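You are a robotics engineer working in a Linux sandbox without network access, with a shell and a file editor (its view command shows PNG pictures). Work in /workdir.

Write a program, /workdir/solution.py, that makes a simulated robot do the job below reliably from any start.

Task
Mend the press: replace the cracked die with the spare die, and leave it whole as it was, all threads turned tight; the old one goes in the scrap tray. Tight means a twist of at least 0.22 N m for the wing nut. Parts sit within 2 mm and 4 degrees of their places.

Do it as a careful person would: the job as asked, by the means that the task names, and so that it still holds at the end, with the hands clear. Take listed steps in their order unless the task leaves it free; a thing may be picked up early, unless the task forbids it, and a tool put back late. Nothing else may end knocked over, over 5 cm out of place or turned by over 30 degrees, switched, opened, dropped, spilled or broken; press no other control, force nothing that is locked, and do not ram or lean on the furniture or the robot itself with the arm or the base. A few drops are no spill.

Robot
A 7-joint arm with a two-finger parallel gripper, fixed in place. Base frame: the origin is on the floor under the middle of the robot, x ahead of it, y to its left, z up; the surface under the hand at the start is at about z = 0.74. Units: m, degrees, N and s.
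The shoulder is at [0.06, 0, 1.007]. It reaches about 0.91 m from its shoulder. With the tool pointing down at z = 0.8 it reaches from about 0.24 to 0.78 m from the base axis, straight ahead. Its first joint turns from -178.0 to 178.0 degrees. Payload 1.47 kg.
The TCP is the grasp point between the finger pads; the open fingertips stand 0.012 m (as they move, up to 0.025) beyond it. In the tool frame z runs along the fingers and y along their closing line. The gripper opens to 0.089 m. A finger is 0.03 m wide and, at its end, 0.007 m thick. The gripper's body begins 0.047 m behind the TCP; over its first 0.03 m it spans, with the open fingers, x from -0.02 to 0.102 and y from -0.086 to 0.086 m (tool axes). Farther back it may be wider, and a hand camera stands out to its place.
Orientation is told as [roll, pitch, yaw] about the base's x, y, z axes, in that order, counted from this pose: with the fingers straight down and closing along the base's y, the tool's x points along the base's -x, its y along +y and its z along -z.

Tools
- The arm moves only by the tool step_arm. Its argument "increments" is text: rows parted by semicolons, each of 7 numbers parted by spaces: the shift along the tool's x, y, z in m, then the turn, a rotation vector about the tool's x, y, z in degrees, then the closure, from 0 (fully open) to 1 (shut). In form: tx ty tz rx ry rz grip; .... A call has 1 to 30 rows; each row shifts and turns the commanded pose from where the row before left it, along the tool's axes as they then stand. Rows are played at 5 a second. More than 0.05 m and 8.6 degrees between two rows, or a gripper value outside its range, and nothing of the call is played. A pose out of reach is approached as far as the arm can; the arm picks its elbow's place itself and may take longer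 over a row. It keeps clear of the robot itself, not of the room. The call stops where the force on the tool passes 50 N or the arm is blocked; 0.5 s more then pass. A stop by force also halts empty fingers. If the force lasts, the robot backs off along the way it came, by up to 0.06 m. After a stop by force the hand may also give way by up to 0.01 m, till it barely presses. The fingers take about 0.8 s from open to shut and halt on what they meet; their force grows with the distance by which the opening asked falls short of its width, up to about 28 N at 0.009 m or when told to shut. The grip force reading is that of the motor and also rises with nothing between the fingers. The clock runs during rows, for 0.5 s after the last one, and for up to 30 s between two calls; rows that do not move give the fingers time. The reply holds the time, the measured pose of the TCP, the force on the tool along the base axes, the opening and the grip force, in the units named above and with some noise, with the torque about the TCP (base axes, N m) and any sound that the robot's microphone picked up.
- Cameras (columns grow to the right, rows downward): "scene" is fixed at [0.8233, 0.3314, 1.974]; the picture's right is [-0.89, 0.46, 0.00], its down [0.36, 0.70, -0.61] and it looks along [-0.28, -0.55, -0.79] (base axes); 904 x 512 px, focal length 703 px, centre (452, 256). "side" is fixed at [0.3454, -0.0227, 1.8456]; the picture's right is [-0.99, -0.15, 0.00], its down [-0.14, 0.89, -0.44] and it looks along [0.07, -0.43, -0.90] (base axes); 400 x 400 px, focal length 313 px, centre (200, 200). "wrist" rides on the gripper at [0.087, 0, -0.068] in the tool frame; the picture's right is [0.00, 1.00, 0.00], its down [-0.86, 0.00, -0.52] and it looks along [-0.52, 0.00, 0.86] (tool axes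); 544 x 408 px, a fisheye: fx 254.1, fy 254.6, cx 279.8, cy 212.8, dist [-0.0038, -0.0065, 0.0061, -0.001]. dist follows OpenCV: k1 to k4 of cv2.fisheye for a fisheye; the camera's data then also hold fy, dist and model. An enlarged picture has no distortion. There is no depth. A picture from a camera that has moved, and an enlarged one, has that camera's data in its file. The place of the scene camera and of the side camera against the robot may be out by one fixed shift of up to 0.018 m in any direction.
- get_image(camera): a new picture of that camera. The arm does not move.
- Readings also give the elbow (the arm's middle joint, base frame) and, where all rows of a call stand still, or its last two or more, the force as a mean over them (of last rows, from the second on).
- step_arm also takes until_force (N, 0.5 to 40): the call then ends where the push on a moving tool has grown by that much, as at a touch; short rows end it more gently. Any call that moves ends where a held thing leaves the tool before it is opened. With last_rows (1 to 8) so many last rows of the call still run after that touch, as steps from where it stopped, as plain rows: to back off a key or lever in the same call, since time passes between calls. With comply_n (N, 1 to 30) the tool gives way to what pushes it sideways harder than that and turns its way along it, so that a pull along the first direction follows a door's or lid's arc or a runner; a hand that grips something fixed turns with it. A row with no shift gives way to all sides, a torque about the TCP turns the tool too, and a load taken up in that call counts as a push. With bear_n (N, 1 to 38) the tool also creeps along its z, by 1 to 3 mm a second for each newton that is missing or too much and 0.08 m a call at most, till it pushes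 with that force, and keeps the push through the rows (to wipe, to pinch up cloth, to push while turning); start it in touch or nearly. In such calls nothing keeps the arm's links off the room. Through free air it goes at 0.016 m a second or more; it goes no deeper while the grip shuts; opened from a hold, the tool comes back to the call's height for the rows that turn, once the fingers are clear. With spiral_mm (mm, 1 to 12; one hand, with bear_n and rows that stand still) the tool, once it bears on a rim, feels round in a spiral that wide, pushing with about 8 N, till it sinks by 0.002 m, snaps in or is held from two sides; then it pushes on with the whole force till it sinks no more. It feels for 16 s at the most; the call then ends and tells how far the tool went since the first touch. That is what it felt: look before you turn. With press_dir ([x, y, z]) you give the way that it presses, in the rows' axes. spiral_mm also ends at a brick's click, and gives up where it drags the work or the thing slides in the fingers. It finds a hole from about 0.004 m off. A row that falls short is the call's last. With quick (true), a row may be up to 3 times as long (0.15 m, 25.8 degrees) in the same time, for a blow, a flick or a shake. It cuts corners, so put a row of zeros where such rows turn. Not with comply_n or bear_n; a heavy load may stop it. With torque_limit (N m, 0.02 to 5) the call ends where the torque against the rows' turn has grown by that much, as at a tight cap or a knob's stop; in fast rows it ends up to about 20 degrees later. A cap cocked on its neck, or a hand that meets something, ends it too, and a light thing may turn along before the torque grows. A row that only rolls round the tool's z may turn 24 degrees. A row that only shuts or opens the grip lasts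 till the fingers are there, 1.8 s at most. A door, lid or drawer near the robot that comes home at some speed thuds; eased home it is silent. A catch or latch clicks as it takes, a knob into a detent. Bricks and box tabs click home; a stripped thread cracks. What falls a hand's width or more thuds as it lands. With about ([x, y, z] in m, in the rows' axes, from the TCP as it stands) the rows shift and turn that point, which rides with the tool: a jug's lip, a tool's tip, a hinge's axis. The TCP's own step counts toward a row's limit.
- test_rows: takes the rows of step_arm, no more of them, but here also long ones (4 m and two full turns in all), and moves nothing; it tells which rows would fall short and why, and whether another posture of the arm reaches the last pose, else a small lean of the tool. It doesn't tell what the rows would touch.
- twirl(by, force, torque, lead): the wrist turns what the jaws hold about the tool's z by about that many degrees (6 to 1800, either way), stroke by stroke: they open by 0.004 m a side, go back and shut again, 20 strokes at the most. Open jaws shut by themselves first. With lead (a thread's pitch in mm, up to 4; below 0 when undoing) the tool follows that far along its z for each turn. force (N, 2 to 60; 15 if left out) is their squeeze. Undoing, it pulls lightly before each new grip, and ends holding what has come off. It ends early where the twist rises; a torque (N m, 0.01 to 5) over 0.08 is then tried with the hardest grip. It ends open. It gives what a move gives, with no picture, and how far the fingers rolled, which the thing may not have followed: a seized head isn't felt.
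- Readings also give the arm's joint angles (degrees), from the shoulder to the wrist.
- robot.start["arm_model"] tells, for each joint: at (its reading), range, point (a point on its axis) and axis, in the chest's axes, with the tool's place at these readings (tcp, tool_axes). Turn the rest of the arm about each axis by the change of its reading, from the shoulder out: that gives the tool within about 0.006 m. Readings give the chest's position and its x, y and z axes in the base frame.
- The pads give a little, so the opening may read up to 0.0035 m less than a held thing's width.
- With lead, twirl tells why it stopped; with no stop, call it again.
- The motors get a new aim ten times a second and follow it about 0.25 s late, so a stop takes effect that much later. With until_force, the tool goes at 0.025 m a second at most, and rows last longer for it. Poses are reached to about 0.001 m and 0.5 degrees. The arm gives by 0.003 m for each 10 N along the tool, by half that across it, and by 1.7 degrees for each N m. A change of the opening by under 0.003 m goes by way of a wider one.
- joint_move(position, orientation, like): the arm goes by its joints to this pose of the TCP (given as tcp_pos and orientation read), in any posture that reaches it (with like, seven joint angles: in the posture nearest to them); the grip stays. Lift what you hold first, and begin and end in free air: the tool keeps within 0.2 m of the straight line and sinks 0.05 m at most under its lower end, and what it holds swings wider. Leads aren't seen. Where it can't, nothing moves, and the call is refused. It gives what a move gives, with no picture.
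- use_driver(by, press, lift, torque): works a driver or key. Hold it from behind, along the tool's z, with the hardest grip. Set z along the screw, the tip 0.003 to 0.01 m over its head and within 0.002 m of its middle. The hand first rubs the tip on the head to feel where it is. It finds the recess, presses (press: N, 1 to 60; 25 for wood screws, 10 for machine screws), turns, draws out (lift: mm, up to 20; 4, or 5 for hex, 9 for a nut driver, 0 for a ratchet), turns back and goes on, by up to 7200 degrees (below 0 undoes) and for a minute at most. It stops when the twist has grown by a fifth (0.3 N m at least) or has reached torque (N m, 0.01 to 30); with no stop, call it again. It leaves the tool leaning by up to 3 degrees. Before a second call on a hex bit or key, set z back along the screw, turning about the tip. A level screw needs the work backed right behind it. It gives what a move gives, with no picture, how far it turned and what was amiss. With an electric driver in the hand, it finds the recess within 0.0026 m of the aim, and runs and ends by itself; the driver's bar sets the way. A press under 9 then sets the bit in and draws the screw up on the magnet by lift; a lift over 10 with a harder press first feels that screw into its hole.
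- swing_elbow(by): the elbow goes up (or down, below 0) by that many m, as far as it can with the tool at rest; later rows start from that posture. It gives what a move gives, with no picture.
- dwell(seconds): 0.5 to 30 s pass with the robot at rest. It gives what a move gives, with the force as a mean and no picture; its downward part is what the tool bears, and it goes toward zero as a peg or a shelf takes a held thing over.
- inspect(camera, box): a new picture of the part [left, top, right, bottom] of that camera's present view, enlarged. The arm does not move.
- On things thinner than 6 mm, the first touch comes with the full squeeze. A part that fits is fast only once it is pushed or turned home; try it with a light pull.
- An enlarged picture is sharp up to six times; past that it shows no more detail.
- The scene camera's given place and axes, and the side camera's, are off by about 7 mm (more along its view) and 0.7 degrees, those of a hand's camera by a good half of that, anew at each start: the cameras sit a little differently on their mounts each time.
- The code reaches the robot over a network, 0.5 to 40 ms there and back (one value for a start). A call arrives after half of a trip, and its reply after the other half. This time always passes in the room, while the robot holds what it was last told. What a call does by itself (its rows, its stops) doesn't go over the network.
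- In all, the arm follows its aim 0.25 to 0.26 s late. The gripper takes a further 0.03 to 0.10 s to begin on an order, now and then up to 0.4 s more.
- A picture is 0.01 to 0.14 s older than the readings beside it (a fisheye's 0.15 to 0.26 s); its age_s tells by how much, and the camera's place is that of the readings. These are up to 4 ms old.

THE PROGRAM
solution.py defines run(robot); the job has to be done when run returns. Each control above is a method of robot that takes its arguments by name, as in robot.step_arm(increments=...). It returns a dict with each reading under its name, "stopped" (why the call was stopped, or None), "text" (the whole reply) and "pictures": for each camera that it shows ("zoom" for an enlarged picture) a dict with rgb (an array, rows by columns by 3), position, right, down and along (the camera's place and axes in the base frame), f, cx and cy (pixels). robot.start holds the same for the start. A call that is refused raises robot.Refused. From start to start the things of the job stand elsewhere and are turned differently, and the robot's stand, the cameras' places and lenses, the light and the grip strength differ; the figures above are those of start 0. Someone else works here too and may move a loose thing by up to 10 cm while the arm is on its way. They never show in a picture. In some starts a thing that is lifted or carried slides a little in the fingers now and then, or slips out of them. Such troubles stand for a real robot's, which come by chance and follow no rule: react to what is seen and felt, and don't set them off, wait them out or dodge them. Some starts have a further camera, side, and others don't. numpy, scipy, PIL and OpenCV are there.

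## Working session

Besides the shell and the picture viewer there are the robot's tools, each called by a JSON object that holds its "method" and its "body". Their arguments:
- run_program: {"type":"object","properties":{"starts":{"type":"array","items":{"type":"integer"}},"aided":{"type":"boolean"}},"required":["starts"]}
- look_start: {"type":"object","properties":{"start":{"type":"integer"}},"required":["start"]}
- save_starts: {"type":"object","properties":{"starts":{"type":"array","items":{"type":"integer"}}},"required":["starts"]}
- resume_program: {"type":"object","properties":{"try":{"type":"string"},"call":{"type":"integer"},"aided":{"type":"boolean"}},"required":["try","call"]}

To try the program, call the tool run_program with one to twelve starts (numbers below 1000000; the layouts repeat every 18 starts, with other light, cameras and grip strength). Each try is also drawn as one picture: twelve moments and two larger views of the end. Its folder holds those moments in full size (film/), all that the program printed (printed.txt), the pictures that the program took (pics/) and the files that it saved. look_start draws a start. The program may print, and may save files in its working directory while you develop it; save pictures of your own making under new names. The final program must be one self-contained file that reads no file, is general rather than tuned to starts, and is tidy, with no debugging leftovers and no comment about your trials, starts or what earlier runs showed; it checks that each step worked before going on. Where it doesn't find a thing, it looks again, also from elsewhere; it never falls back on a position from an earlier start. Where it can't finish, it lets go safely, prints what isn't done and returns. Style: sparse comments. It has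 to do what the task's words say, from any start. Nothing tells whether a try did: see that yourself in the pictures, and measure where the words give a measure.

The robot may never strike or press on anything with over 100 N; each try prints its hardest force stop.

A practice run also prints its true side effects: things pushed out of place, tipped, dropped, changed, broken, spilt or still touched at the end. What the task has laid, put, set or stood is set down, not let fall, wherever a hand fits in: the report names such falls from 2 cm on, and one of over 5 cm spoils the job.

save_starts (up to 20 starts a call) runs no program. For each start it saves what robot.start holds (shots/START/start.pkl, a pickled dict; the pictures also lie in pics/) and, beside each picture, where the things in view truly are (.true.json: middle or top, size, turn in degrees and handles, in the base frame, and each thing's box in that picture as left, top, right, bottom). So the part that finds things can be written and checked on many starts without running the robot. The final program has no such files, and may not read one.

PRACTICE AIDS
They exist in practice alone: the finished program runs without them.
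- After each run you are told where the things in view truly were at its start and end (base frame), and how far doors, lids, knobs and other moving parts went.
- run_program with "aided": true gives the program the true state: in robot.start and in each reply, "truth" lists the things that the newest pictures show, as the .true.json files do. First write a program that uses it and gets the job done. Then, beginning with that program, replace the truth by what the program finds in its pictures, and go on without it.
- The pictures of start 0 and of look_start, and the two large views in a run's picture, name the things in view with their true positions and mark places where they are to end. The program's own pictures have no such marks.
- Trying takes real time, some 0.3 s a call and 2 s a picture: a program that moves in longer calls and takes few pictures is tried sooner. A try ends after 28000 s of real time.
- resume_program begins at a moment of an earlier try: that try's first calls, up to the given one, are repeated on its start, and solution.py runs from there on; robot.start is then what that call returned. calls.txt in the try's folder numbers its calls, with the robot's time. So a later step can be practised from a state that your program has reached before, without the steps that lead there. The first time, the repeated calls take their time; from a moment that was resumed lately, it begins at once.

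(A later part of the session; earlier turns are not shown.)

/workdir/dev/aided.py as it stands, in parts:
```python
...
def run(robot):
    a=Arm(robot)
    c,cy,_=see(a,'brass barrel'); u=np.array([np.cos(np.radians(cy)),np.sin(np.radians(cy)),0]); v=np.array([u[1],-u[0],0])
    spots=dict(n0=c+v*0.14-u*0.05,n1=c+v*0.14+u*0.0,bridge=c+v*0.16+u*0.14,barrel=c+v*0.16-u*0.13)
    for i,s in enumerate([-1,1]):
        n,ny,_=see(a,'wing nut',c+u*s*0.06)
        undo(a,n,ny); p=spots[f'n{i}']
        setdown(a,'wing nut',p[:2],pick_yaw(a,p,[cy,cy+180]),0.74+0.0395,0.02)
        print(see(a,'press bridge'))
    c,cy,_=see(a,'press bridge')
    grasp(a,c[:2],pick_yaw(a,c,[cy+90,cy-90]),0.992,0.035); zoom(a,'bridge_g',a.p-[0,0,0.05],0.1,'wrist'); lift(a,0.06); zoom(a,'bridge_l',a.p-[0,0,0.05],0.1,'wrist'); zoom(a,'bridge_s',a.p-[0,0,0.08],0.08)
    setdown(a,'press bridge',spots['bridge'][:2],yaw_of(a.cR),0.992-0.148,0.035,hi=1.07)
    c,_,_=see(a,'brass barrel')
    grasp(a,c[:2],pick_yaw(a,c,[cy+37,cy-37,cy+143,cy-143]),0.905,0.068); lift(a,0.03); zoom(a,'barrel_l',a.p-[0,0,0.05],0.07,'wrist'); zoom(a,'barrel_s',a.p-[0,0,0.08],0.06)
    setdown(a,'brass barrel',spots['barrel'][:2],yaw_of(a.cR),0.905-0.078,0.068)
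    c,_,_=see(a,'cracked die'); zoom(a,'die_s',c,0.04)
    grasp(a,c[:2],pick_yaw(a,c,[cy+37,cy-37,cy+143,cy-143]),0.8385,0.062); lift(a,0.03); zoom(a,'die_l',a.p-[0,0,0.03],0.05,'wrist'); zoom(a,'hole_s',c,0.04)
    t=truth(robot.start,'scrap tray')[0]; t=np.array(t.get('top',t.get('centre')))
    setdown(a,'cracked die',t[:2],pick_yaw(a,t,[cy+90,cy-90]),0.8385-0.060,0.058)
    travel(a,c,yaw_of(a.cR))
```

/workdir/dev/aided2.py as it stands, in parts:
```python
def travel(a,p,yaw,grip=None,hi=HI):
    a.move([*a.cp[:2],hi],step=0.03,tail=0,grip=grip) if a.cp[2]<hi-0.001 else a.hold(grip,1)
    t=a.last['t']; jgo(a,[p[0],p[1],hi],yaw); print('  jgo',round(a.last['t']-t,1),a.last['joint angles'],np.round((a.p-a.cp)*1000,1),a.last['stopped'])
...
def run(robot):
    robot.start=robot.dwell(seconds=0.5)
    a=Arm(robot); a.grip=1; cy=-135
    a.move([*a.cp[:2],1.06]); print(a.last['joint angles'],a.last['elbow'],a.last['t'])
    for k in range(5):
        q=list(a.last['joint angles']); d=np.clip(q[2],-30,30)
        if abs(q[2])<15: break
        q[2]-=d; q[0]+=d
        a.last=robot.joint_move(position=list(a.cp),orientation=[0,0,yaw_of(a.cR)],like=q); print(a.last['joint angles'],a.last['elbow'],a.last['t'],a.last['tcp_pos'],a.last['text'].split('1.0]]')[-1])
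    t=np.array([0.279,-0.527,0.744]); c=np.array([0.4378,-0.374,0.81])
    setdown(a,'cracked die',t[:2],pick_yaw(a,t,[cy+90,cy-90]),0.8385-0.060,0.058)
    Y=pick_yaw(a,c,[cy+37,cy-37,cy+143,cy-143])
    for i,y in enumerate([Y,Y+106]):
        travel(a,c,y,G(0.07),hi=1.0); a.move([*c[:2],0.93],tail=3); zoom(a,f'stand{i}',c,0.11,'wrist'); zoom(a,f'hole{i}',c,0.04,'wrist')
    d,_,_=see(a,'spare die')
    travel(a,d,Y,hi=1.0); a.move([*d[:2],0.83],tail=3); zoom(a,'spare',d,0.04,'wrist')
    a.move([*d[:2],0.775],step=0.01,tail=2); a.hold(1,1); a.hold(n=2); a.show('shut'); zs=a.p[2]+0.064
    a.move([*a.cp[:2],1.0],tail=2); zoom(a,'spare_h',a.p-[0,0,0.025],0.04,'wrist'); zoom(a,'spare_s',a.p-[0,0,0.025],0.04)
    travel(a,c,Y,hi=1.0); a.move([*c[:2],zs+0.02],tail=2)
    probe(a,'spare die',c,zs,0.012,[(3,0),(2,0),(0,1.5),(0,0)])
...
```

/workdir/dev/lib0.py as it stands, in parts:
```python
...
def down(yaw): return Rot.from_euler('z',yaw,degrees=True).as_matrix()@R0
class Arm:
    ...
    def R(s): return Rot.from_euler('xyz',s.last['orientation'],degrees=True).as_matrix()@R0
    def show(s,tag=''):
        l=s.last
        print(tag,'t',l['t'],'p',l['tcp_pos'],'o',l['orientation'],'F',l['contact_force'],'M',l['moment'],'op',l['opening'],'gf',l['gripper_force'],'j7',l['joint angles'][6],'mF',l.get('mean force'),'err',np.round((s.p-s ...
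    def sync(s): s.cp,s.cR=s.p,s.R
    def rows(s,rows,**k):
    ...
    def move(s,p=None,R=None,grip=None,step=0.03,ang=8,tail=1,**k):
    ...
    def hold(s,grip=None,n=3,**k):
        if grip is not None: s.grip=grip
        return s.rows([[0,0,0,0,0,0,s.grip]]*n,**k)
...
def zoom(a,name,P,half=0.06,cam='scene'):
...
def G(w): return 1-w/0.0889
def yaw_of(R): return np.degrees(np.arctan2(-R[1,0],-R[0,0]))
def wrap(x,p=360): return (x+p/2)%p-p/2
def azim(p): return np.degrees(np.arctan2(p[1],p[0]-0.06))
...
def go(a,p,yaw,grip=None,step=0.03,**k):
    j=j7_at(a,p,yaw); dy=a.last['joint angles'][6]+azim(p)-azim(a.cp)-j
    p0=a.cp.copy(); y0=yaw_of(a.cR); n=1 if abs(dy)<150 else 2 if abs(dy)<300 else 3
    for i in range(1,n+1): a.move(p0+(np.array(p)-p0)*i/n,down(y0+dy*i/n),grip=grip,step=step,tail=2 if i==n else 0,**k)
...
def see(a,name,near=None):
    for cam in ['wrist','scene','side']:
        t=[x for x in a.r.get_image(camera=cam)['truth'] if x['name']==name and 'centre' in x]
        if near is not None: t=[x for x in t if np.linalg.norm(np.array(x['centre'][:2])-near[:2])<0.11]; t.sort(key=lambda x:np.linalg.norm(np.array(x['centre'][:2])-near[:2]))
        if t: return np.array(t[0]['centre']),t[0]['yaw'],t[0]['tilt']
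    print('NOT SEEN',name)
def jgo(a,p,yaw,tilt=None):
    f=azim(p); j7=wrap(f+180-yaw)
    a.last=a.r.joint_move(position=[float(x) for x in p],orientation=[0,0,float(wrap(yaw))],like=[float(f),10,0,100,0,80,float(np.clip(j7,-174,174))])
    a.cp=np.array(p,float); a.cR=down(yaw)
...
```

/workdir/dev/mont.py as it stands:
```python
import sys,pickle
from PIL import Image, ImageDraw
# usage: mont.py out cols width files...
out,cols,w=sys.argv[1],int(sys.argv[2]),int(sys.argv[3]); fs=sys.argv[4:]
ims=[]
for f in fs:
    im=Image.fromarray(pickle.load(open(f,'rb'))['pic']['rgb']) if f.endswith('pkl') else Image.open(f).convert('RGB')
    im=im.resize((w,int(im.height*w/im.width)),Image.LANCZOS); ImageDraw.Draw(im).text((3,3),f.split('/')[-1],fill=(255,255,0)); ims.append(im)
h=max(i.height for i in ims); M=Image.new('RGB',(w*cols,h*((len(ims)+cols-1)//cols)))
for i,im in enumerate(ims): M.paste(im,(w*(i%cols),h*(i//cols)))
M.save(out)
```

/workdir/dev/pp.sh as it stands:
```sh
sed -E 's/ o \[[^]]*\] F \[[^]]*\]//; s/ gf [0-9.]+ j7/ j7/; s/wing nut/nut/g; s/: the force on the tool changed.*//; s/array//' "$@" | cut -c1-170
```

{"method": "resume_program", "body": {"try": "008_start13", "call": 195, "aided": true}}

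```text
start 13: the program crashed; ended at 329 s after 10 calls; force stops 0; side effects: press die old is still touched; picture: runs/012_start13/film.png
truly, at the start (base frame, m): spare die middle [0.582, -0.272, 0.751], turned -110.0 degrees; brass barrel middle [0.438, -0.375, 0.862], turned -135.0 degrees; press bridge middle [0.438, -0.375, 0.936], turned -135.0 degrees; wing nut middle [0.481, -0.332, 0.929], turned -135.0 degrees; wing nut middle [0.396, -0.417, 0.929], turned -135.0 degrees; scrap tray top [0.279, -0.527, 0.744], turned -135.0 degrees; scrap tray middle [0.279, -0.527, 0.755], turned -135.0 degrees; press stand middle [0.438, -0.375, 0.836], turned -135.0 degrees
truly, at the end (base frame, m): spare die middle [0.582, -0.272, 0.751], turned -110.0 degrees; brass barrel middle [0.417, -0.17, 0.784], turned -135.0 degrees; press bridge middle [0.226, -0.36, 0.788], turned -135.0 degrees; wing nut middle [0.374, -0.24, 0.751], turned 45.0 degrees; wing nut middle [0.339, -0.277, 0.751], turned -135.0 degrees; cracked die middle [0.438, -0.374, 1.035], turned -135.0 degrees; scrap tray top [0.279, -0.527, 0.744], turned -135.0 degrees; press stand middle [0.438, -0.374, 0.836], turned -135.0 degrees; scrap tray middle [0.279, -0.527, 0.755], turned -135.0 degrees
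[-164.8, -29.2, 100.9, 87.6, 28.7, 86.7, 33.8] [0.2214, -0.0098, 1.2555] 324.1
[-163.9, -34.1, 95.8, 86.9, 34.0, 89.2, 30.5] [0.2385, -0.006, 1.2462] 324.9 [0.4379, -0.3743, 1.0604] 
[-164.0, -34.1, 95.9, 86.9, 33.9, 89.2, 30.5] [0.2385, -0.006, 1.2462] 325.6 [0.4382, -0.374, 1.06] 
[-164.0, -34.1, 95.9, 86.9, 33.9, 89.2, 30.5] [0.2385, -0.006, 1.2462] 326.4 [0.4381, -0.374, 1.06] 
[-163.8, -35.0, 95.0, 86.8, 34.9, 89.7, 29.9] [0.2397, -0.0037, 1.2434] 327.1 [0.4384, -0.374, 1.06] 
[-163.8, -35.0, 95.0, 86.8, 34.9, 89.7, 30.0] [0.2397, -0.0037, 1.2434] 327.8 [0.4382, -0.374, 1.06] 
   INHAND lifted cracked die [-0.   0.2 25. ] 142.9 0 op 0.046 mF None
Traceback (most recent call last):
  File "solution.py", line 178, in run
    setdown(a,'cracked die',t[:2],pick_yaw(a,t,[cy+90,cy-90]),0.8385-0.060,0.058)
    ~~~~~~~^^^^^^^^^^^^^^^^^^^^^^^^^^^^^^^^^^^^^^^^^^^^^^^^^^^^^^^^^^^^^^^^^^^^^^
  File "solution.py", line 131, in setdown
    travel(a,xy,yaw,hi=hi); a.move([*xy,ztouch+0.012],tail=3); inhand(a,name,'over')
    ~~~~~~^^^^^^^^^^^^^^^^
  File "solution.py", line 160, in travel
    t=a.last['t']; jgo(a,[p[0],p[1],hi],yaw); print('  jgo',round(a.last['t']-t,1),a.last['joint angles'],np.round((a.p-a.cp)*1000,1),a.last['stopped'])
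                   ~~~^^^^^^^^^^^^^^^^^^^^^^
  File "solution.py", line 102, in jgo
    a.last=a.r.joint_move(position=[float(x) for x in p],orientation=[0,0,float(wrap(yaw))],like=[float(f),10,0,100,0,80,float(np.clip(j7,-174,174))])
           ~~~~~~~~~~~~~~^^^^^^^^^^^^^^^^^^^^^^^^^^^^^^^^^^^^^^^^^^^^^^^^^^^^^^^^^^^^^^^^^^^^^^^^^^^^^^^^^^^^^^^^^^^^^^^^^^^^^^^^^^^^^^^^^^^^^^^^^^^^^
Refused: it found no way there; nothing moved
```

```bash
cd /workdir; python3 - <<'E'
s=open('dev/aided2.py').read()
s=s.replace("""    for k in range(5):
""","""    a.move([0.30,-0.10,1.12]); print(a.last['joint angles']); a.sync()
    for k in range(4):
""")
open('dev/aided2.py','w').write(s)
E
cat dev/lib0.py dev/aided.py dev/aided2.py > solution.py
```

```text
(no output)
```

{"method": "resume_program", "body": {"try": "008_start13", "call": 195, "aided": true}}

```text
start 13: the program crashed; ended at 327 s after 4 calls; force stops 0; side effects: press die old is still touched; picture: runs/013_start13/film.png
truly, at the start (base frame, m): spare die middle [0.582, -0.272, 0.751], turned -110.0 degrees; brass barrel middle [0.438, -0.375, 0.862], turned -135.0 degrees; press bridge middle [0.438, -0.375, 0.936], turned -135.0 degrees; wing nut middle [0.481, -0.332, 0.929], turned -135.0 degrees; wing nut middle [0.396, -0.417, 0.929], turned -135.0 degrees; scrap tray top [0.279, -0.527, 0.744], turned -135.0 degrees; scrap tray middle [0.279, -0.527, 0.755], turned -135.0 degrees; press stand middle [0.438, -0.375, 0.836], turned -135.0 degrees
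truly, at the end (base frame, m): spare die middle [0.582, -0.272, 0.751], turned -110.0 degrees; brass barrel middle [0.417, -0.17, 0.784], turned -135.0 degrees; press bridge middle [0.226, -0.36, 0.788], turned -135.0 degrees; wing nut middle [0.374, -0.24, 0.751], turned 45.0 degrees; wing nut middle [0.339, -0.277, 0.751], turned -135.0 degrees; cracked die middle [0.3, -0.099, 1.097], turned -135.0 degrees; scrap tray top [0.279, -0.527, 0.744], turned -135.0 degrees
[-165.0, -29.0, 101.3, 87.6, 28.5, 86.6, 34.0] [0.2204, -0.0108, 1.2555] 324.1
[-93.9, -59.4, 33.3, 123.1, 30.0, 108.9, 33.1]
Traceback (most recent call last):
  File "solution.py", line 177, in run
    a.last=robot.joint_move(position=list(a.cp),orientation=[0,0,yaw_of(a.cR)],like=q); print(a.last['joint angles'],a.last['elbow'],a.last['t'],a.last['tcp_pos'],a.last['text'].split('1.0]]')[-1])
           ~~~~~~~~~~~~~~~~^^^^^^^^^^^^^^^^^^^^^^^^^^^^^^^^^^^^^^^^^^^^^^^^^^^^^^^^^^^
Refused: it found no way there; nothing moved
```

```bash
cd /workdir; sh dev/pp.sh runs/013*/printed.txt | head -48
```

```text
[-165.0, -29.0, 101.3, 87.6, 28.5, 86.6, 34.0] [0.2204, -0.0108, 1.2555] 324.1
[-93.9, -59.4, 33.3, 123.1, 30.0, 108.9, 33.1]
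Traceback (most recent call last):
  File "solution.py", line 177, in run
    a.last=robot.joint_move(position=list(a.cp),orientation=[0,0,yaw_of(a.cR)],like=q); print(a.last['joint angles'],a.last['elbow'],a.last['t'],a.last['tcp_pos'],a.last[
           ~~~~~~~~~~~~~~~~^^^^^^^^^^^^^^^^^^^^^^^^^^^^^^^^^^^^^^^^^^^^^^^^^^^^^^^^^^^
Refused: it found no way there; nothing moved
```

```bash
cd /workdir; cat >> dev/lib0.py <<'E'
def fk(m,q):
    p=np.array(m['tcp']); R=np.array(m['tool_axes']).T
    for i in reversed(range(7)):
        r=Rot.from_rotvec(np.array(m['axis'][i])*(q[i]-m['at'][i]),degrees=True).as_matrix(); o=np.array(m['point'][i])
        p=o+r@(p-o); R=r@R
    return p+[0,0,1.007],R
def ik(m,p,R):
    from scipy.optimize import least_squares
    f=azim(p); q0=np.array([f,10,0,100,0,80,wrap(f+180-yaw_of(R))])
    def res(q):
        P,Q=fk(m,q); return np.r_[(P-p)*1000,Rot.from_matrix(Q@R.T).as_rotvec(degrees=True)*5,q[2]]
    return least_squares(res,q0).x
E
cat dev/lib0.py dev/aided.py - > solution.py <<'E'
def run(robot):
    a=Arm(robot); m=robot.start['arm_model']
    def J(p,yaw,exact=True):
        p=np.array(p,float); q=ik(m,p,down(yaw)) if exact else [azim(p),10,0,100,0,80,wrap(azim(p)+180-yaw)]
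        t=a.last['t']
        try:
            a.last=robot.joint_move(position=list(p),orientation=[0,0,yaw],like=[float(x) for x in q]); a.cp=p; a.cR=down(yaw)
            print('ok',exact,p,yaw,round(a.last['t']-t,1),a.last['joint angles'],np.round(np.array(a.last['joint angles'])-q,1),np.round((a.p-p)*1000,1),a.last['orientation'])
        except robot.Refused as e: print('REF',exact,p,yaw,np.round(q))
    seq=[([.438,-.375,1.06],82),([.279,-.527,1.06],135),([.38,-.24,1.06],-135),([.38,-.24,1.06],0),([.58,-.27,1.06],135),([.3,-.1,1.12],82),([.438,-.375,1.0],82)]
    for p,y in seq: J(p,y)
    J([.279,-.527,1.06],135,False)
    d,_,_=see(a,'spare die'); J([*d[:2],1.06],135); a.move([*d[:2],0.775],tail=2,grip=G(0.06)); a.hold(1,1); a.move([*d[:2],1.06]); a.show()
    for p,y in seq: J(p,y)
    for p,y in seq:
        go(a,p,y); print(p,y,a.last['joint angles'])
E
```

```text
(no output)
```

{"method": "run_program", "body": {"starts": [13], "aided": true}}

```text
start 13: the program ran to its end; ended at 75 s after 28 calls; force stops 0; side effects: press die is still touched; picture: runs/014_start13/film.png
truly, at the start (base frame, m): spare die middle [0.582, -0.272, 0.751], turned -110.0 degrees; brass barrel middle [0.438, -0.375, 0.862], turned -135.0 degrees; press bridge middle [0.438, -0.375, 0.936], turned -135.0 degrees; wing nut middle [0.481, -0.332, 0.929], turned -135.0 degrees; wing nut middle [0.396, -0.417, 0.929], turned -135.0 degrees; scrap tray top [0.279, -0.527, 0.744], turned -135.0 degrees; scrap tray middle [0.279, -0.527, 0.755], turned -135.0 degrees; press stand middle [0.438, -0.375, 0.836], turned -135.0 degrees
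truly, at the end (base frame, m): spare die middle [0.44, -0.373, 0.995], turned -161.0 degrees; brass barrel middle [0.438, -0.375, 0.862], turned -135.0 degrees; press bridge middle [0.438, -0.375, 0.936], turned -135.0 degrees; wing nut middle [0.481, -0.332, 0.929], turned -135.0 degrees; wing nut middle [0.396, -0.417, 0.929], turned -135.0 degrees; scrap tray top [0.279, -0.527, 0.744], turned -135.0 degrees; press stand middle [0.438, -0.375, 0.836], turned -135.0 degrees; scrap tray middle [0.279, -0.527, 0.755], turned -135.0 degrees; leaflet middle [0.845, -0.431, 0.873], turned -118.0 degrees
1 -0.1] [-0.1, 0.0, -0.2]
ok True [ 0.58 -0.27  1.06] 135 3.1 [-28.4, 23.3, 1.4, 71.0, -0.6, 85.9, 18.1] [-1.   0.4  1.4 -0.6 -0.6  0.4  0.5] [0.6 0.2 0.3] [0.1, -0.2, 134.9]
ok True [ 0.3  -0.1   1.12] 82 2.0 [-23.3, -41.1, 0.4, 126.7, 0.2, 94.2, 74.9] [-0.7 -0.3  0.4  0.4  0.2 -0.2 -0.5] [-0.5  0.3 -0.6] [-0.2, 0.1, 82.2]
ok True [ 0.438 -0.375  1.   ] 82 1.8 [-40.1, 11.1, -5.3, 97.8, 1.2, 71.3, 52.5] [ 4.7  0.1 -5.3 -0.1  1.2  0.2 -0.7] [ 0.  -0.6  0.3] [0.0, -0.2, 81.8]
ok False [ 0.279 -0.527  1.06 ] 135 2.2 [-63.6, 19.2, -4.9, 77.1, 1.5, 83.8, -23.3] [  3.8   9.2  -4.9 -22.9   1.5   3.8  -0.9] [-0.6  0.1 -0.5] [0.1, -0.1, 134.9]
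ok True [ 0.582 -0.272  1.06 ] 135 2.3 [-26.9, 23.6, -0.9, 70.6, 0.2, 85.9, 17.4] [ 0.6 -0.  -0.9  0.   0.2  0.1 -0.1] [-1.1 -0.7  0.1] [0.2, 0.0, 134.9]
 t 30.7 p [0.5806, -0.2738, 1.0592] o [0.2, 0.0, 134.9] F [0.3, -0.2, -1.9] M [0.02, -0.04, -0.01] op 0.0457 gf 27.8 j7 16.8 mF None err [-1.4 -1.8 -0.8] 
ok True [ 0.438 -0.375  1.06 ] 82 1.4 [-43.1, 10.7, -1.9, 88.5, 0.4, 80.9, 53.0] [ 1.7  0.  -1.9 -0.   0.4  0.1 -0.2] [-0.3  0.1  0.2] [0.0, -0.1, 81.9]
ok True [ 0.279 -0.527  1.06 ] 135 2.2 [-65.9, 19.2, -2.0, 76.8, 0.7, 83.9, -22.7] [ 1.5 -0.  -2.  -0.1  0.7  0.  -0.3] [-0.3 -0.4  0.8] [0.0, 0.1, 134.8]
ok True [ 0.38 -0.24  1.06] -135 1.9 [-36.3, -15.7, -0.4, 117.8, -0.1, 77.6, -81.8] [ 0.6 -0.3 -0.4  0.2 -0.1 -0.2  0.1] [0.  0.8 0.4] [0.2, 0.1, -134.9]
ok True [ 0.38 -0.24  1.06] 0 5.1 [-37.8, -15.3, 0.8, 117.5, 0.0, 77.9, 143.0] [-0.9  0.1  0.8 -0.1  0.   0.1 -0.1] [-0.1  0.   0.3] [-0.1, 0.1, 0.1]
ok True [ 0.58 -0.27  1.06] 135 3.2 [-27.7, 22.9, 0.2, 71.5, -0.1, 85.6, 17.7] [-0.3 -0.   0.2 -0.1 -0.1  0.1  0.1] [-0.3 -0.5  0.2] [0.0, -0.1, 134.9]
ok True [ 0.3  -0.1   1.12] 82 2.1 [-23.3, -40.8, 0.5, 126.4, 0.2, 94.3, 75.1] [-0.7 -0.   0.5  0.1  0.2 -0.1 -0.3] [ 0.1  0.1 -0.1] [0.0, 0.1, 82.0]
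ok True [ 0.438 -0.375  1.   ] 82 1.7 [-40.4, 10.9, -4.9, 96.2, 1.4, 72.3, 52.4] [ 4.4 -0.1 -4.9 -1.7  1.4  1.2 -0.8] [ 2.9 -1.9 13.5] [-0.8, 0.2, 82.0]
[0.438, -0.375, 1.06] 82 [-40.0, 10.8, -5.4, 88.2, 1.1, 81.0, 52.5]
[0.279, -0.527, 1.06] 135 [-62.8, 19.5, -6.1, 76.4, 2.0, 84.2, -23.5]
[0.38, -0.24, 1.06] -135 [-44.1, -15.4, 6.3, 117.4, 1.8, 77.9, -83.3]
[0.38, -0.24, 1.06] 0 [-75.2, -18.7, 32.4, 117.4, 10.2, 78.8, 133.9]
[0.58, -0.27, 1.06] 135 [-57.4, 28.9, 44.0, 70.2, -19.6, 88.4, 28.7]
[0.3, -0.1, 1.12] 82 [-55.1, -44.4, 18.6, 125.9, 13.0, 97.0, 58.0]
[0.438, -0.375, 1.0] 82 [-61.9, 11.4, 19.0, 96.0, -3.7, 72.8, 55.7]
```

```bash
cd /workdir; cat runs/014*/printed.txt | head -12
```

```text
ok True [ 0.438 -0.375  1.06 ] 82 1.9 [-44.8, 10.7, 0.1, 88.4, 0.0, 80.8, 53.2] [-0.   0.   0.1 -0.1  0.   0.  -0. ] [0.9 0.  1. ] [-0.1, 0.0, 82.1]
ok True [ 0.279 -0.527  1.06 ] 135 2.2 [-64.0, 19.5, -4.6, 76.5, 1.7, 84.2, -23.6] [ 3.4  0.3 -4.6 -0.4  1.7  0.3 -1.2] [-0.5 -0.7  0.1] [-0.2, -0.1, 135.1]
ok True [ 0.38 -0.24  1.06] -135 2.1 [-36.7, -15.4, -0.2, 117.6, -0.1, 77.8, -81.9] [ 0.2 -0.  -0.2  0.  -0.1 -0.  -0. ] [-0.3  0.2 -0.3] [0.0, 0.0, -135.0]
ok True [ 0.38 -0.24  1.06] 0 5.1 [-37.2, -15.5, 0.3, 117.7, 0.0, 77.7, 143.3] [-0.3 -0.1  0.3  0.1  0.  -0.1  0.2] [ 0.   0.1 -0.1] [-0.1, 0.0, -0.2]
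ok True [ 0.58 -0.27  1.06] 135 3.1 [-28.4, 23.3, 1.4, 71.0, -0.6, 85.9, 18.1] [-1.   0.4  1.4 -0.6 -0.6  0.4  0.5] [0.6 0.2 0.3] [0.1, -0.2, 134.9]
ok True [ 0.3  -0.1   1.12] 82 2.0 [-23.3, -41.1, 0.4, 126.7, 0.2, 94.2, 74.9] [-0.7 -0.3  0.4  0.4  0.2 -0.2 -0.5] [-0.5  0.3 -0.6] [-0.2, 0.1, 82.2]
ok True [ 0.438 -0.375  1.   ] 82 1.8 [-40.1, 11.1, -5.3, 97.8, 1.2, 71.3, 52.5] [ 4.7  0.1 -5.3 -0.1  1.2  0.2 -0.7] [ 0.  -0.6  0.3] [0.0, -0.2, 81.8]
ok False [ 0.279 -0.527  1.06 ] 135 2.2 [-63.6, 19.2, -4.9, 77.1, 1.5, 83.8, -23.3] [  3.8   9.2  -4.9 -22.9   1.5   3.8  -0.9] [-0.6  0.1 -0.5] [0.1, -0.1, 134.9]
ok True [ 0.582 -0.272  1.06 ] 135 2.3 [-26.9, 23.6, -0.9, 70.6, 0.2, 85.9, 17.4] [ 0.6 -0.  -0.9  0.   0.2  0.1 -0.1] [-1.1 -0.7  0.1] [0.2, 0.0, 134.9]
 t 30.7 p [0.5806, -0.2738, 1.0592] o [0.2, 0.0, 134.9] F [0.3, -0.2, -1.9] M [0.02, -0.04, -0.01] op 0.0457 gf 27.8 j7 16.8 mF None err [-1.4 -1.8 -0.8] 
ok True [ 0.438 -0.375  1.06 ] 82 1.4 [-43.1, 10.7, -1.9, 88.5, 0.4, 80.9, 53.0] [ 1.7  0.  -1.9 -0.   0.4  0.1 -0.2] [-0.3  0.1  0.2] [0.0, -0.1, 81.9]
ok True [ 0.279 -0.527  1.06 ] 135 2.2 [-65.9, 19.2, -2.0, 76.8, 0.7, 83.9, -22.7] [ 1.5 -0.  -2.  -0.1  0.7  0.  -0.3] [-0.3 -0.4  0.8] [0.0, 0.1, 134.8]
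```

```bash
cd /workdir; python3 - <<'E'
s=open('dev/lib0.py').read()
s=s.replace("like=[float(f),10,0,100,0,80,float(np.clip(j7,-174,174))]","like=[float(x) for x in ik(a.r.start['arm_model'],np.array(p,float),down(yaw))]")
open('dev/lib0.py','w').write(s)
s=open('dev/aided.py').read(); s=s.replace("def run(robot):\n    a=Arm(robot)","def strip(a,robot):"); s=s.replace("; zoom(a,'die_s',c,0.04)","").replace("    travel(a,c,yaw_of(a.cR))\n","")
open('dev/aided.py','w').write(s)
s=open('dev/aided2.py').read()
i=s.index("    robot.start=robot.dwell"); j=s.index("    Y=pick_yaw")
s=s[:i]+"    a=Arm(robot); strip(a,robot); cy=-135; c=see(a,'press stand')[0]; c[2]=0.81\n"+s[j:]
s=s.replace("print('  jgo',round(a.last['t']-t,1),a.last['joint angles'],np.round((a.p-a.cp)*1000,1),a.last['stopped'])","")
s+='''    for k in range(16):
        if k==0: a.rows([[0,0,0,0,0,15,1]]*12,bear_n=4); a.hold(n=2)
        else:
            a.rows([[0,0,0,0,0,22.5 if k<10 else 6,1]]*(8 if k<10 else 30),torque_limit=0.15)
        st=a.last['stopped']; a.show(f'on {k}')
        if k<2:
            a.rows([[0,0,-0.003,0,0,0,1]]+[[0]*6+[1]]*3); a.show('pull'); a.rows([[0,0,0.003,0,0,0,1]]); print(see(a,'wing nut',s))
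        if st and k>3: break
        g=G(0.02); a.grip=g; z=a.p[2]
        a.rows([[0]*6+[g],[0,0,-0.012,0,0,0,g],[0]*6+[g]]); jgo(a,[s[0],s[1],z+0.012],y); a.move([s[0],s[1],max(z-0.0007,0.9575)],step=0.008); a.hold(1,1)
    for k in range(10):
        m=np.mean([robot.dwell(seconds=0.5)['moment'][2] for _ in range(3)]); print('  M',round(m,3),a.last['orientation'],a.last['opening'])
        if m>0.33: break
        a.rows([[0,0,0,0,0,1.5,1]])
    a.hold(G(0.02),1); a.move(a.cp+[0,0,0.05]); print(see(a,'wing nut',s),see(a,'press stand'))
'''
open('dev/aided2.py','w').write(s)
E
cat dev/lib0.py dev/aided.py dev/aided2.py > solution.py
```

```text
(no output)
```

{"method": "run_program", "body": {"starts": [13], "aided": true}}

```text
start 13: the program ran to its end; ended at 782 s after 551 calls; force stops 0; side effects: none; picture: runs/015_start13/film.png
truly, at the start (base frame, m): spare die middle [0.582, -0.272, 0.751], turned -110.0 degrees; brass barrel middle [0.438, -0.375, 0.862], turned -135.0 degrees; press bridge middle [0.438, -0.375, 0.936], turned -135.0 degrees; wing nut middle [0.481, -0.332, 0.929], turned -135.0 degrees; wing nut middle [0.396, -0.417, 0.929], turned -135.0 degrees; scrap tray top [0.279, -0.527, 0.744], turned -135.0 degrees; scrap tray middle [0.279, -0.527, 0.755], turned -135.0 degrees; press stand middle [0.438, -0.375, 0.836], turned -135.0 degrees
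truly, at the end (base frame, m): spare die middle [0.438, -0.375, 0.815], turned -110.0 degrees; brass barrel middle [0.438, -0.376, 0.862], turned -135.0 degrees; press bridge middle [0.438, -0.375, 0.936], turned -135.0 degrees; wing nut middle [0.559, -0.253, 0.751], turned 45.0 degrees; wing nut middle [0.339, -0.276, 0.751], turned 45.0 degrees; cracked die middle [0.279, -0.528, 0.755], turned 172.0 degrees; scrap tray top [0.279, -0.527, 0.744], turned -135.0 degrees; press stand middle [0.438, -0.375, 0.836], turned -135.0 degrees; scrap tray middle [0.279, -0.527, 0.755], turned -135.0 degrees; leaflet middle [0.845, -0.431, 0.873], turned -118.0 degrees
05, -0.01, 0.02] op 0.004 gf 25.7 j7 93.9 mF None err [0.8 1.  0.7] 
on 3 t 589.2 p [0.4806, -0.3321, 0.9689] o [-0.2, 0.1, 45.0] F [0.2, 0.6, 0.6] M [0.0, -0.04, -0.04] op 0.004 gf 26.5 j7 93.3 mF None err [0.2 0.5 0.6] 
on 4 t 599.1 p [0.48, -0.3326, 0.9685] o [0.0, 0.0, 44.7] F [0.8, -0.3, 0.1] M [-0.02, -0.01, -0.04] op 0.0044 gf 26.0 j7 93.8 mF None err [-0.4 -0.   0.3] 
on 5 t 609.0 p [0.4804, -0.3324, 0.9681] o [-0.1, -0.2, 45.0] F [0.5, 0.8, 0.8] M [0.02, 0.02, -0.01] op 0.0039 gf 25.8 j7 93.5 mF None err [-0.   0.2  0.3] 
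on 6 t 618.9 p [0.4801, -0.3328, 0.9675] o [0.0, -0.2, 45.1] F [0.3, 0.2, 0.9] M [-0.01, -0.03, 0.03] op 0.0039 gf 26.0 j7 92.8 mF None err [-0.3 -0.2  0.1] 
on 7 t 628.7 p [0.481, -0.3324, 0.9676] o [0.0, 0.2, 44.7] F [0.8, 0.6, 2.0] M [0.04, 0.05, 0.0] op 0.004 gf 26.4 j7 94.0 mF None err [0.6 0.2 0.8] 
on 8 t 638.6 p [0.48, -0.3334, 0.9678] o [0.0, -0.3, 45.0] F [-0.1, 0.0, -0.4] M [-0.04, 0.0, -0.02] op 0.0042 gf 25.5 j7 93.3 mF None err [-0.4 -0.8  0.9] 
on 9 t 648.6 p [0.4803, -0.3333, 0.9674] o [0.0, -0.1, 45.0] F [-0.7, 0.1, 2.2] M [0.02, 0.07, 0.0] op 0.0039 gf 25.2 j7 93.0 mF None err [-0.1 -0.7  0.3] 
on 10 t 663.1 p [0.4815, -0.3311, 0.9709] o [-0.3, -0.2, 45.1] F [-2.7, 3.1, 6.8] M [0.13, 0.1, 0.0] op 0.0042 gf 26.2 j7 93.5 mF None err [1.1 1.5 4.2] 
on 11 t 677.8 p [0.4806, -0.3326, 0.9715] o [-0.1, -0.2, 44.7] F [-0.5, 0.1, 2.0] M [0.01, -0.03, 0.04] op 0.004 gf 25.6 j7 94.0 mF None err [ 0.2 -0.   1.3] 
on 12 t 691.8 p [0.4804, -0.3328, 0.9706] o [0.3, -0.1, 45.0] F [1.0, -0.1, -0.3] M [-0.01, 0.03, 0.01] op 0.0 gf 22.8 j7 93.0 mF None err [-0.  -0.2 -0.2] 
on 13 t 706.3 p [0.4809, -0.3321, 0.9694] o [0.0, -0.2, 44.9] F [-0.3, -0.7, 0.7] M [-0.01, -0.03, 0.01] op 0.0 gf 22.4 j7 93.6 mF None err [ 0.5  0.5 -0.5] 
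on 14 t 720.5 p [0.4799, -0.3333, 0.9685] o [-0.1, 0.0, 45.0] F [0.8, -0.5, 0.5] M [0.03, 0.01, 0.0] op 0.0 gf 22.3 j7 93.0 mF None err [-0.5 -0.7 -0.2] 
on 15 t 735.0 p [0.4804, -0.3326, 0.9684] o [0.0, 0.0, 44.8] F [0.0, -0.2, 0.0] M [-0.03, -0.04, 0.0] op 0.0 gf 23.1 j7 93.5 mF None err [-0.  -0.   0.6] 
  M 0.013 [0.0, -0.1, -135.0] 0.0
  M 0.013 [0.0, -0.1, -136.5] 0.0
  M -0.003 [0.0, -0.1, -137.8] 0.0
  M -0.023 [0.0, -0.1, -139.7] 0.0
  M 0.0 [0.0, -0.1, -140.8] 0.0
  M -0.007 [0.0, -0.1, -142.6] 0.0
  M 0.02 [0.0, -0.1, -143.9] 0.0
  M 0.013 [0.0, -0.1, -145.4] 0.0
  M 0.013 [0.0, -0.1, -146.9] 0.0
  M 0.0 [0.0, -0.1, -148.6] 0.0
NOT SEEN wing nut
None (array([ 0.438, -0.375,  0.836]), -135.0, 0)
```

```bash
cd /workdir; sh dev/pp.sh runs/015*/printed.txt | sed -n '/parked cracked/,$p' | head -42
```

```text
parked cracked die (([ 0.279, -0.528,  0.755]), 172.0, 0)
shut t 356.2 p [0.5824, -0.2718, 0.7751] M [0.01, 0.03, 0.01] op 0.0457 j7 -36.4 mF [0.11, -0.15, 0.06] err [0.4 0.2 0.1] 
spare die off (3, 0) short mm 8.2 side [0.3 0.6] mF [0.06, 0.1, -2.35] M [0.01, -0.04, 0.0] (([ 0.442, -0.375,  0.823]), -110.0, 0)
spare die off (2, 0) short mm 7.6 side [0.1 0.1] mF [-0.09, 0.17, -2.57] M [-0.01, 0.0, 0.01] (([ 0.44 , -0.375,  0.823]), -110.0, 0)
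spare die off (0, 1.5) short mm 8.2 side [-0.3  0.3] mF [0.21, -0.18, -2.01] M [0.0, -0.03, 0.03] (([ 0.438, -0.377,  0.823]), -110.0, 0)
spare die off (0, 0) short mm 0.0 side [ 0.1 -0.1] mF [0.27, -0.04, -2.38] M [0.02, 0.02, 0.02] (([ 0.438, -0.375,  0.815]), -110.0, 0)
(([ 0.438, -0.375,  0.815]), -110.0, 0)
at t 400.7 p [0.4169, -0.1702, 0.8274] M [0.01, 0.0, -0.04] op 0.0679 j7 -33.7 mF None err [-0.2 -0.3 -0.2] 
shut t 403.4 p [0.4171, -0.1703, 0.8273] M [-0.02, 0.11, -0.03] op 0.0495 j7 -33.7 mF [0.29, -0.35, 0.27] err [ 0.  -0.4 -0.3] 
brass barrel off (3, 0) short mm 7.5 side [0.3 0.2] mF [0.15, 0.44, -2.49] M [0.03, 0.02, 0.06] (([ 0.441, -0.375,  0.87 ]), -135.0, 1)
brass barrel off (2, 0) short mm 7.4 side [ 0.4 -0. ] mF [-0.45, 0.32, -2.96] M [0.02, 0.01, 0.02] (([ 0.44 , -0.375,  0.869]), -135.0, 1)
brass barrel off (0, 1.5) short mm 0.2 side [ 1.3 -0.8] mF [0.19, 0.67, -2.8] M [0.04, -0.05, 0.01] (([ 0.439, -0.376,  0.862]), -135.0, 1)
brass barrel off (0, 0) short mm 0.1 side [0.4 0.6] mF [0.05, 0.5, -2.7] M [0.03, 0.0, 0.03] (([ 0.438, -0.376,  0.862]), -135.0, 1)
(([ 0.438, -0.376,  0.862]), -134.0, 0)
at t 449.1 p [0.2251, -0.36, 0.8434] M [0.02, -0.01, 0.0] op 0.0353 j7 -20.1 mF [-0.17, 0.08, 0.11] err [0.1 0.  0.4] 
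shut t 451.4 p [0.225, -0.3601, 0.8435] M [0.0, -0.01, -0.04] op 0.0181 j7 -20.1 mF [0.04, -0.28, 0.02] err [ 0.  -0.1  0.5] 
press bridge off (3, 0) short mm 25.0 side [0.7 0.1] mF [0.08, -0.18, -2.43] M [0.0, 0.0, -0.04] (([ 0.44 , -0.377,  0.962]), -135.0, 0)
press bridge off (2, 0) short mm 0.3 side [ 0.2 -0.3] mF [-0.36, -0.02, -2.69] M [-0.02, -0.01, 0.0] (([ 0.439, -0.376,  0.937]), -135.0, 1)
press bridge off (0, 1.5) short mm 12.6 side [ 0.5 -0.6] mF [0.87, 0.34, -2.55] M [0.0, -0.07, 0.03] (([ 0.438, -0.375,  0.949]), -135.0, 0)
press bridge off (0, 0) short mm 12.1 side [0.6 0.1] mF [0.02, -0.09, -2.71] M [-0.04, 0.03, 0.0] (([ 0.437, -0.375,  0.949]), -135.0, 0)
(([ 0.438, -0.375,  0.949]), -135.0, 0) (array([ 0.438, -0.375,  0.836]), -135.0, 0)
at t 511.3 p [0.3746, -0.2415, 0.7795] M [0.02, 0.02, 0.02] op 0.0201 j7 -83.1 mF None err [-0.7 -0.3  0.2] 
shut t 513.5 p [0.3746, -0.2415, 0.7795] M [0.01, -0.02, -0.01] op 0.004 j7 -83.1 mF [0.03, -0.03, 0.26] err [-0.7 -0.3  0.2] 
nut off (3, 0) short mm 13.1 side [-0.6 -0.7] mF [0.16, 0.31, 0.01] M [-0.02, 0.01, -0.01] (([ 0.481, -0.33 ,  0.942]), 45.0, 0)
nut off (2, 0) short mm 12.9 side [0.2 0.8] mF [-0.11, -0.02, -0.25] M [0.0, 0.03, 0.01] (([ 0.482, -0.331,  0.942]), 45.0, 0)
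nut off (0, 1.5) short mm 13.1 side [0.1 0.6] mF [-0.39, 0.15, 0.18] M [-0.02, -0.01, 0.0] (([ 0.481, -0.334,  0.942]), 45.0, 0)
nut off (0, 0) short mm 12.1 side [1.5 0.9] mF [-0.41, 0.38, 0.47] M [-0.01, 0.0, 0.0] (([ 0.481, -0.332,  0.941]), 45.0, 0)
on 0 t 555.5 p [0.4806, -0.3322, 0.9696] M [-0.03, -0.07, 0.03] op 0.004 j7 92.8 mF [2.27, 0.48, 2.55] err [-0.2  0.1  0. ] 
pull t 556.8 p [0.4804, -0.3321, 0.9716] M [0.0, 0.02, 0.04] op 0.004 j7 92.9 mF [0.28, 0.02, -0.45] err [-0.4  0.2 -1. ] 
(([ 0.48 , -0.333,  0.941]), -135.0, 0)
on 1 t 567.4 p [0.48, -0.3329, 0.9689] M [-0.02, 0.01, 0.01] op 0.0041 j7 93.5 mF None err [-0.4 -0.3  0.1] 
pull t 568.7 p [0.48, -0.3338, 0.972] M [0.01, -0.01, -0.04] op 0.0041 j7 93.2 mF [-0.15, -0.1, -0.13] err [-0.4 -1.2  0.2] 
(([ 0.482, -0.332,  0.941]), 45.0, 0)
on 2 t 579.3 p [0.4812, -0.3316, 0.969] M [0.05, -0.01, 0.02] op 0.004 j7 93.9 mF None err [0.8 1.  0.7] 
on 3 t 589.2 p [0.4806, -0.3321, 0.9689] M [0.0, -0.04, -0.04] op 0.004 j7 93.3 mF None err [0.2 0.5 0.6] 
on 4 t 599.1 p [0.48, -0.3326, 0.9685] M [-0.02, -0.01, -0.04] op 0.0044 j7 93.8 mF None err [-0.4 -0.   0.3] 
on 5 t 609.0 p [0.4804, -0.3324, 0.9681] M [0.02, 0.02, -0.01] op 0.0039 j7 93.5 mF None err [-0.   0.2  0.3] 
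on 6 t 618.9 p [0.4801, -0.3328, 0.9675] M [-0.01, -0.03, 0.03] op 0.0039 j7 92.8 mF None err [-0.3 -0.2  0.1] 
on 7 t 628.7 p [0.481, -0.3324, 0.9676] M [0.04, 0.05, 0.0] op 0.004 j7 94.0 mF None err [0.6 0.2 0.8] 
on 8 t 638.6 p [0.48, -0.3334, 0.9678] M [-0.04, 0.0, -0.02] op 0.0042 j7 93.3 mF None err [-0.4 -0.8  0.9] 
on 9 t 648.6 p [0.4803, -0.3333, 0.9674] M [0.02, 0.07, 0.0] op 0.0039 j7 93.0 mF None err [-0.1 -0.7  0.3] 
on 10 t 663.1 p [0.4815, -0.3311, 0.9709] M [0.13, 0.1, 0.0] op 0.0042 j7 93.5 mF None err [1.1 1.5 4.2] 
```

```bash
cd /workdir
awk '$2>448 && $2<482' runs/015_start13/calls.txt | tr '\n' ';'; cd runs/015_start13; python3 ../../dev/mont.py /tmp/a.png 4 480 stand0.pkl hole0.pkl hole1.pkl spare.pkl spare_h.pkl spare_s.pkl seated.pkl barrel.pkl
```

```text
324 449.1 s step_arm;325 450.2 s step_arm;326 451.4 s step_arm;327 453.5 s step_arm;328 455.6 s joint_move;329 455.6 s get_image;330 458.3 s step_arm;331 459.2 s step_arm;332 460.9 s step_arm;333 462.1 s step_arm;334 462.1 s get_image;335 464.0 s step_arm;336 464.0 s get_image;337 465.5 s step_arm;338 466.5 s step_arm;339 467.4 s step_arm;340 468.3 s step_arm;341 469.2 s step_arm;342 473.3 s step_arm;343 474.4 s step_arm;344 474.4 s get_image;345 476.3 s step_arm;346 476.3 s get_image;347 477.5 s step_arm;348 478.4 s step_arm;349 479.3 s step_arm;350 480.2 s step_arm;351 481.1 s step_arm;
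```

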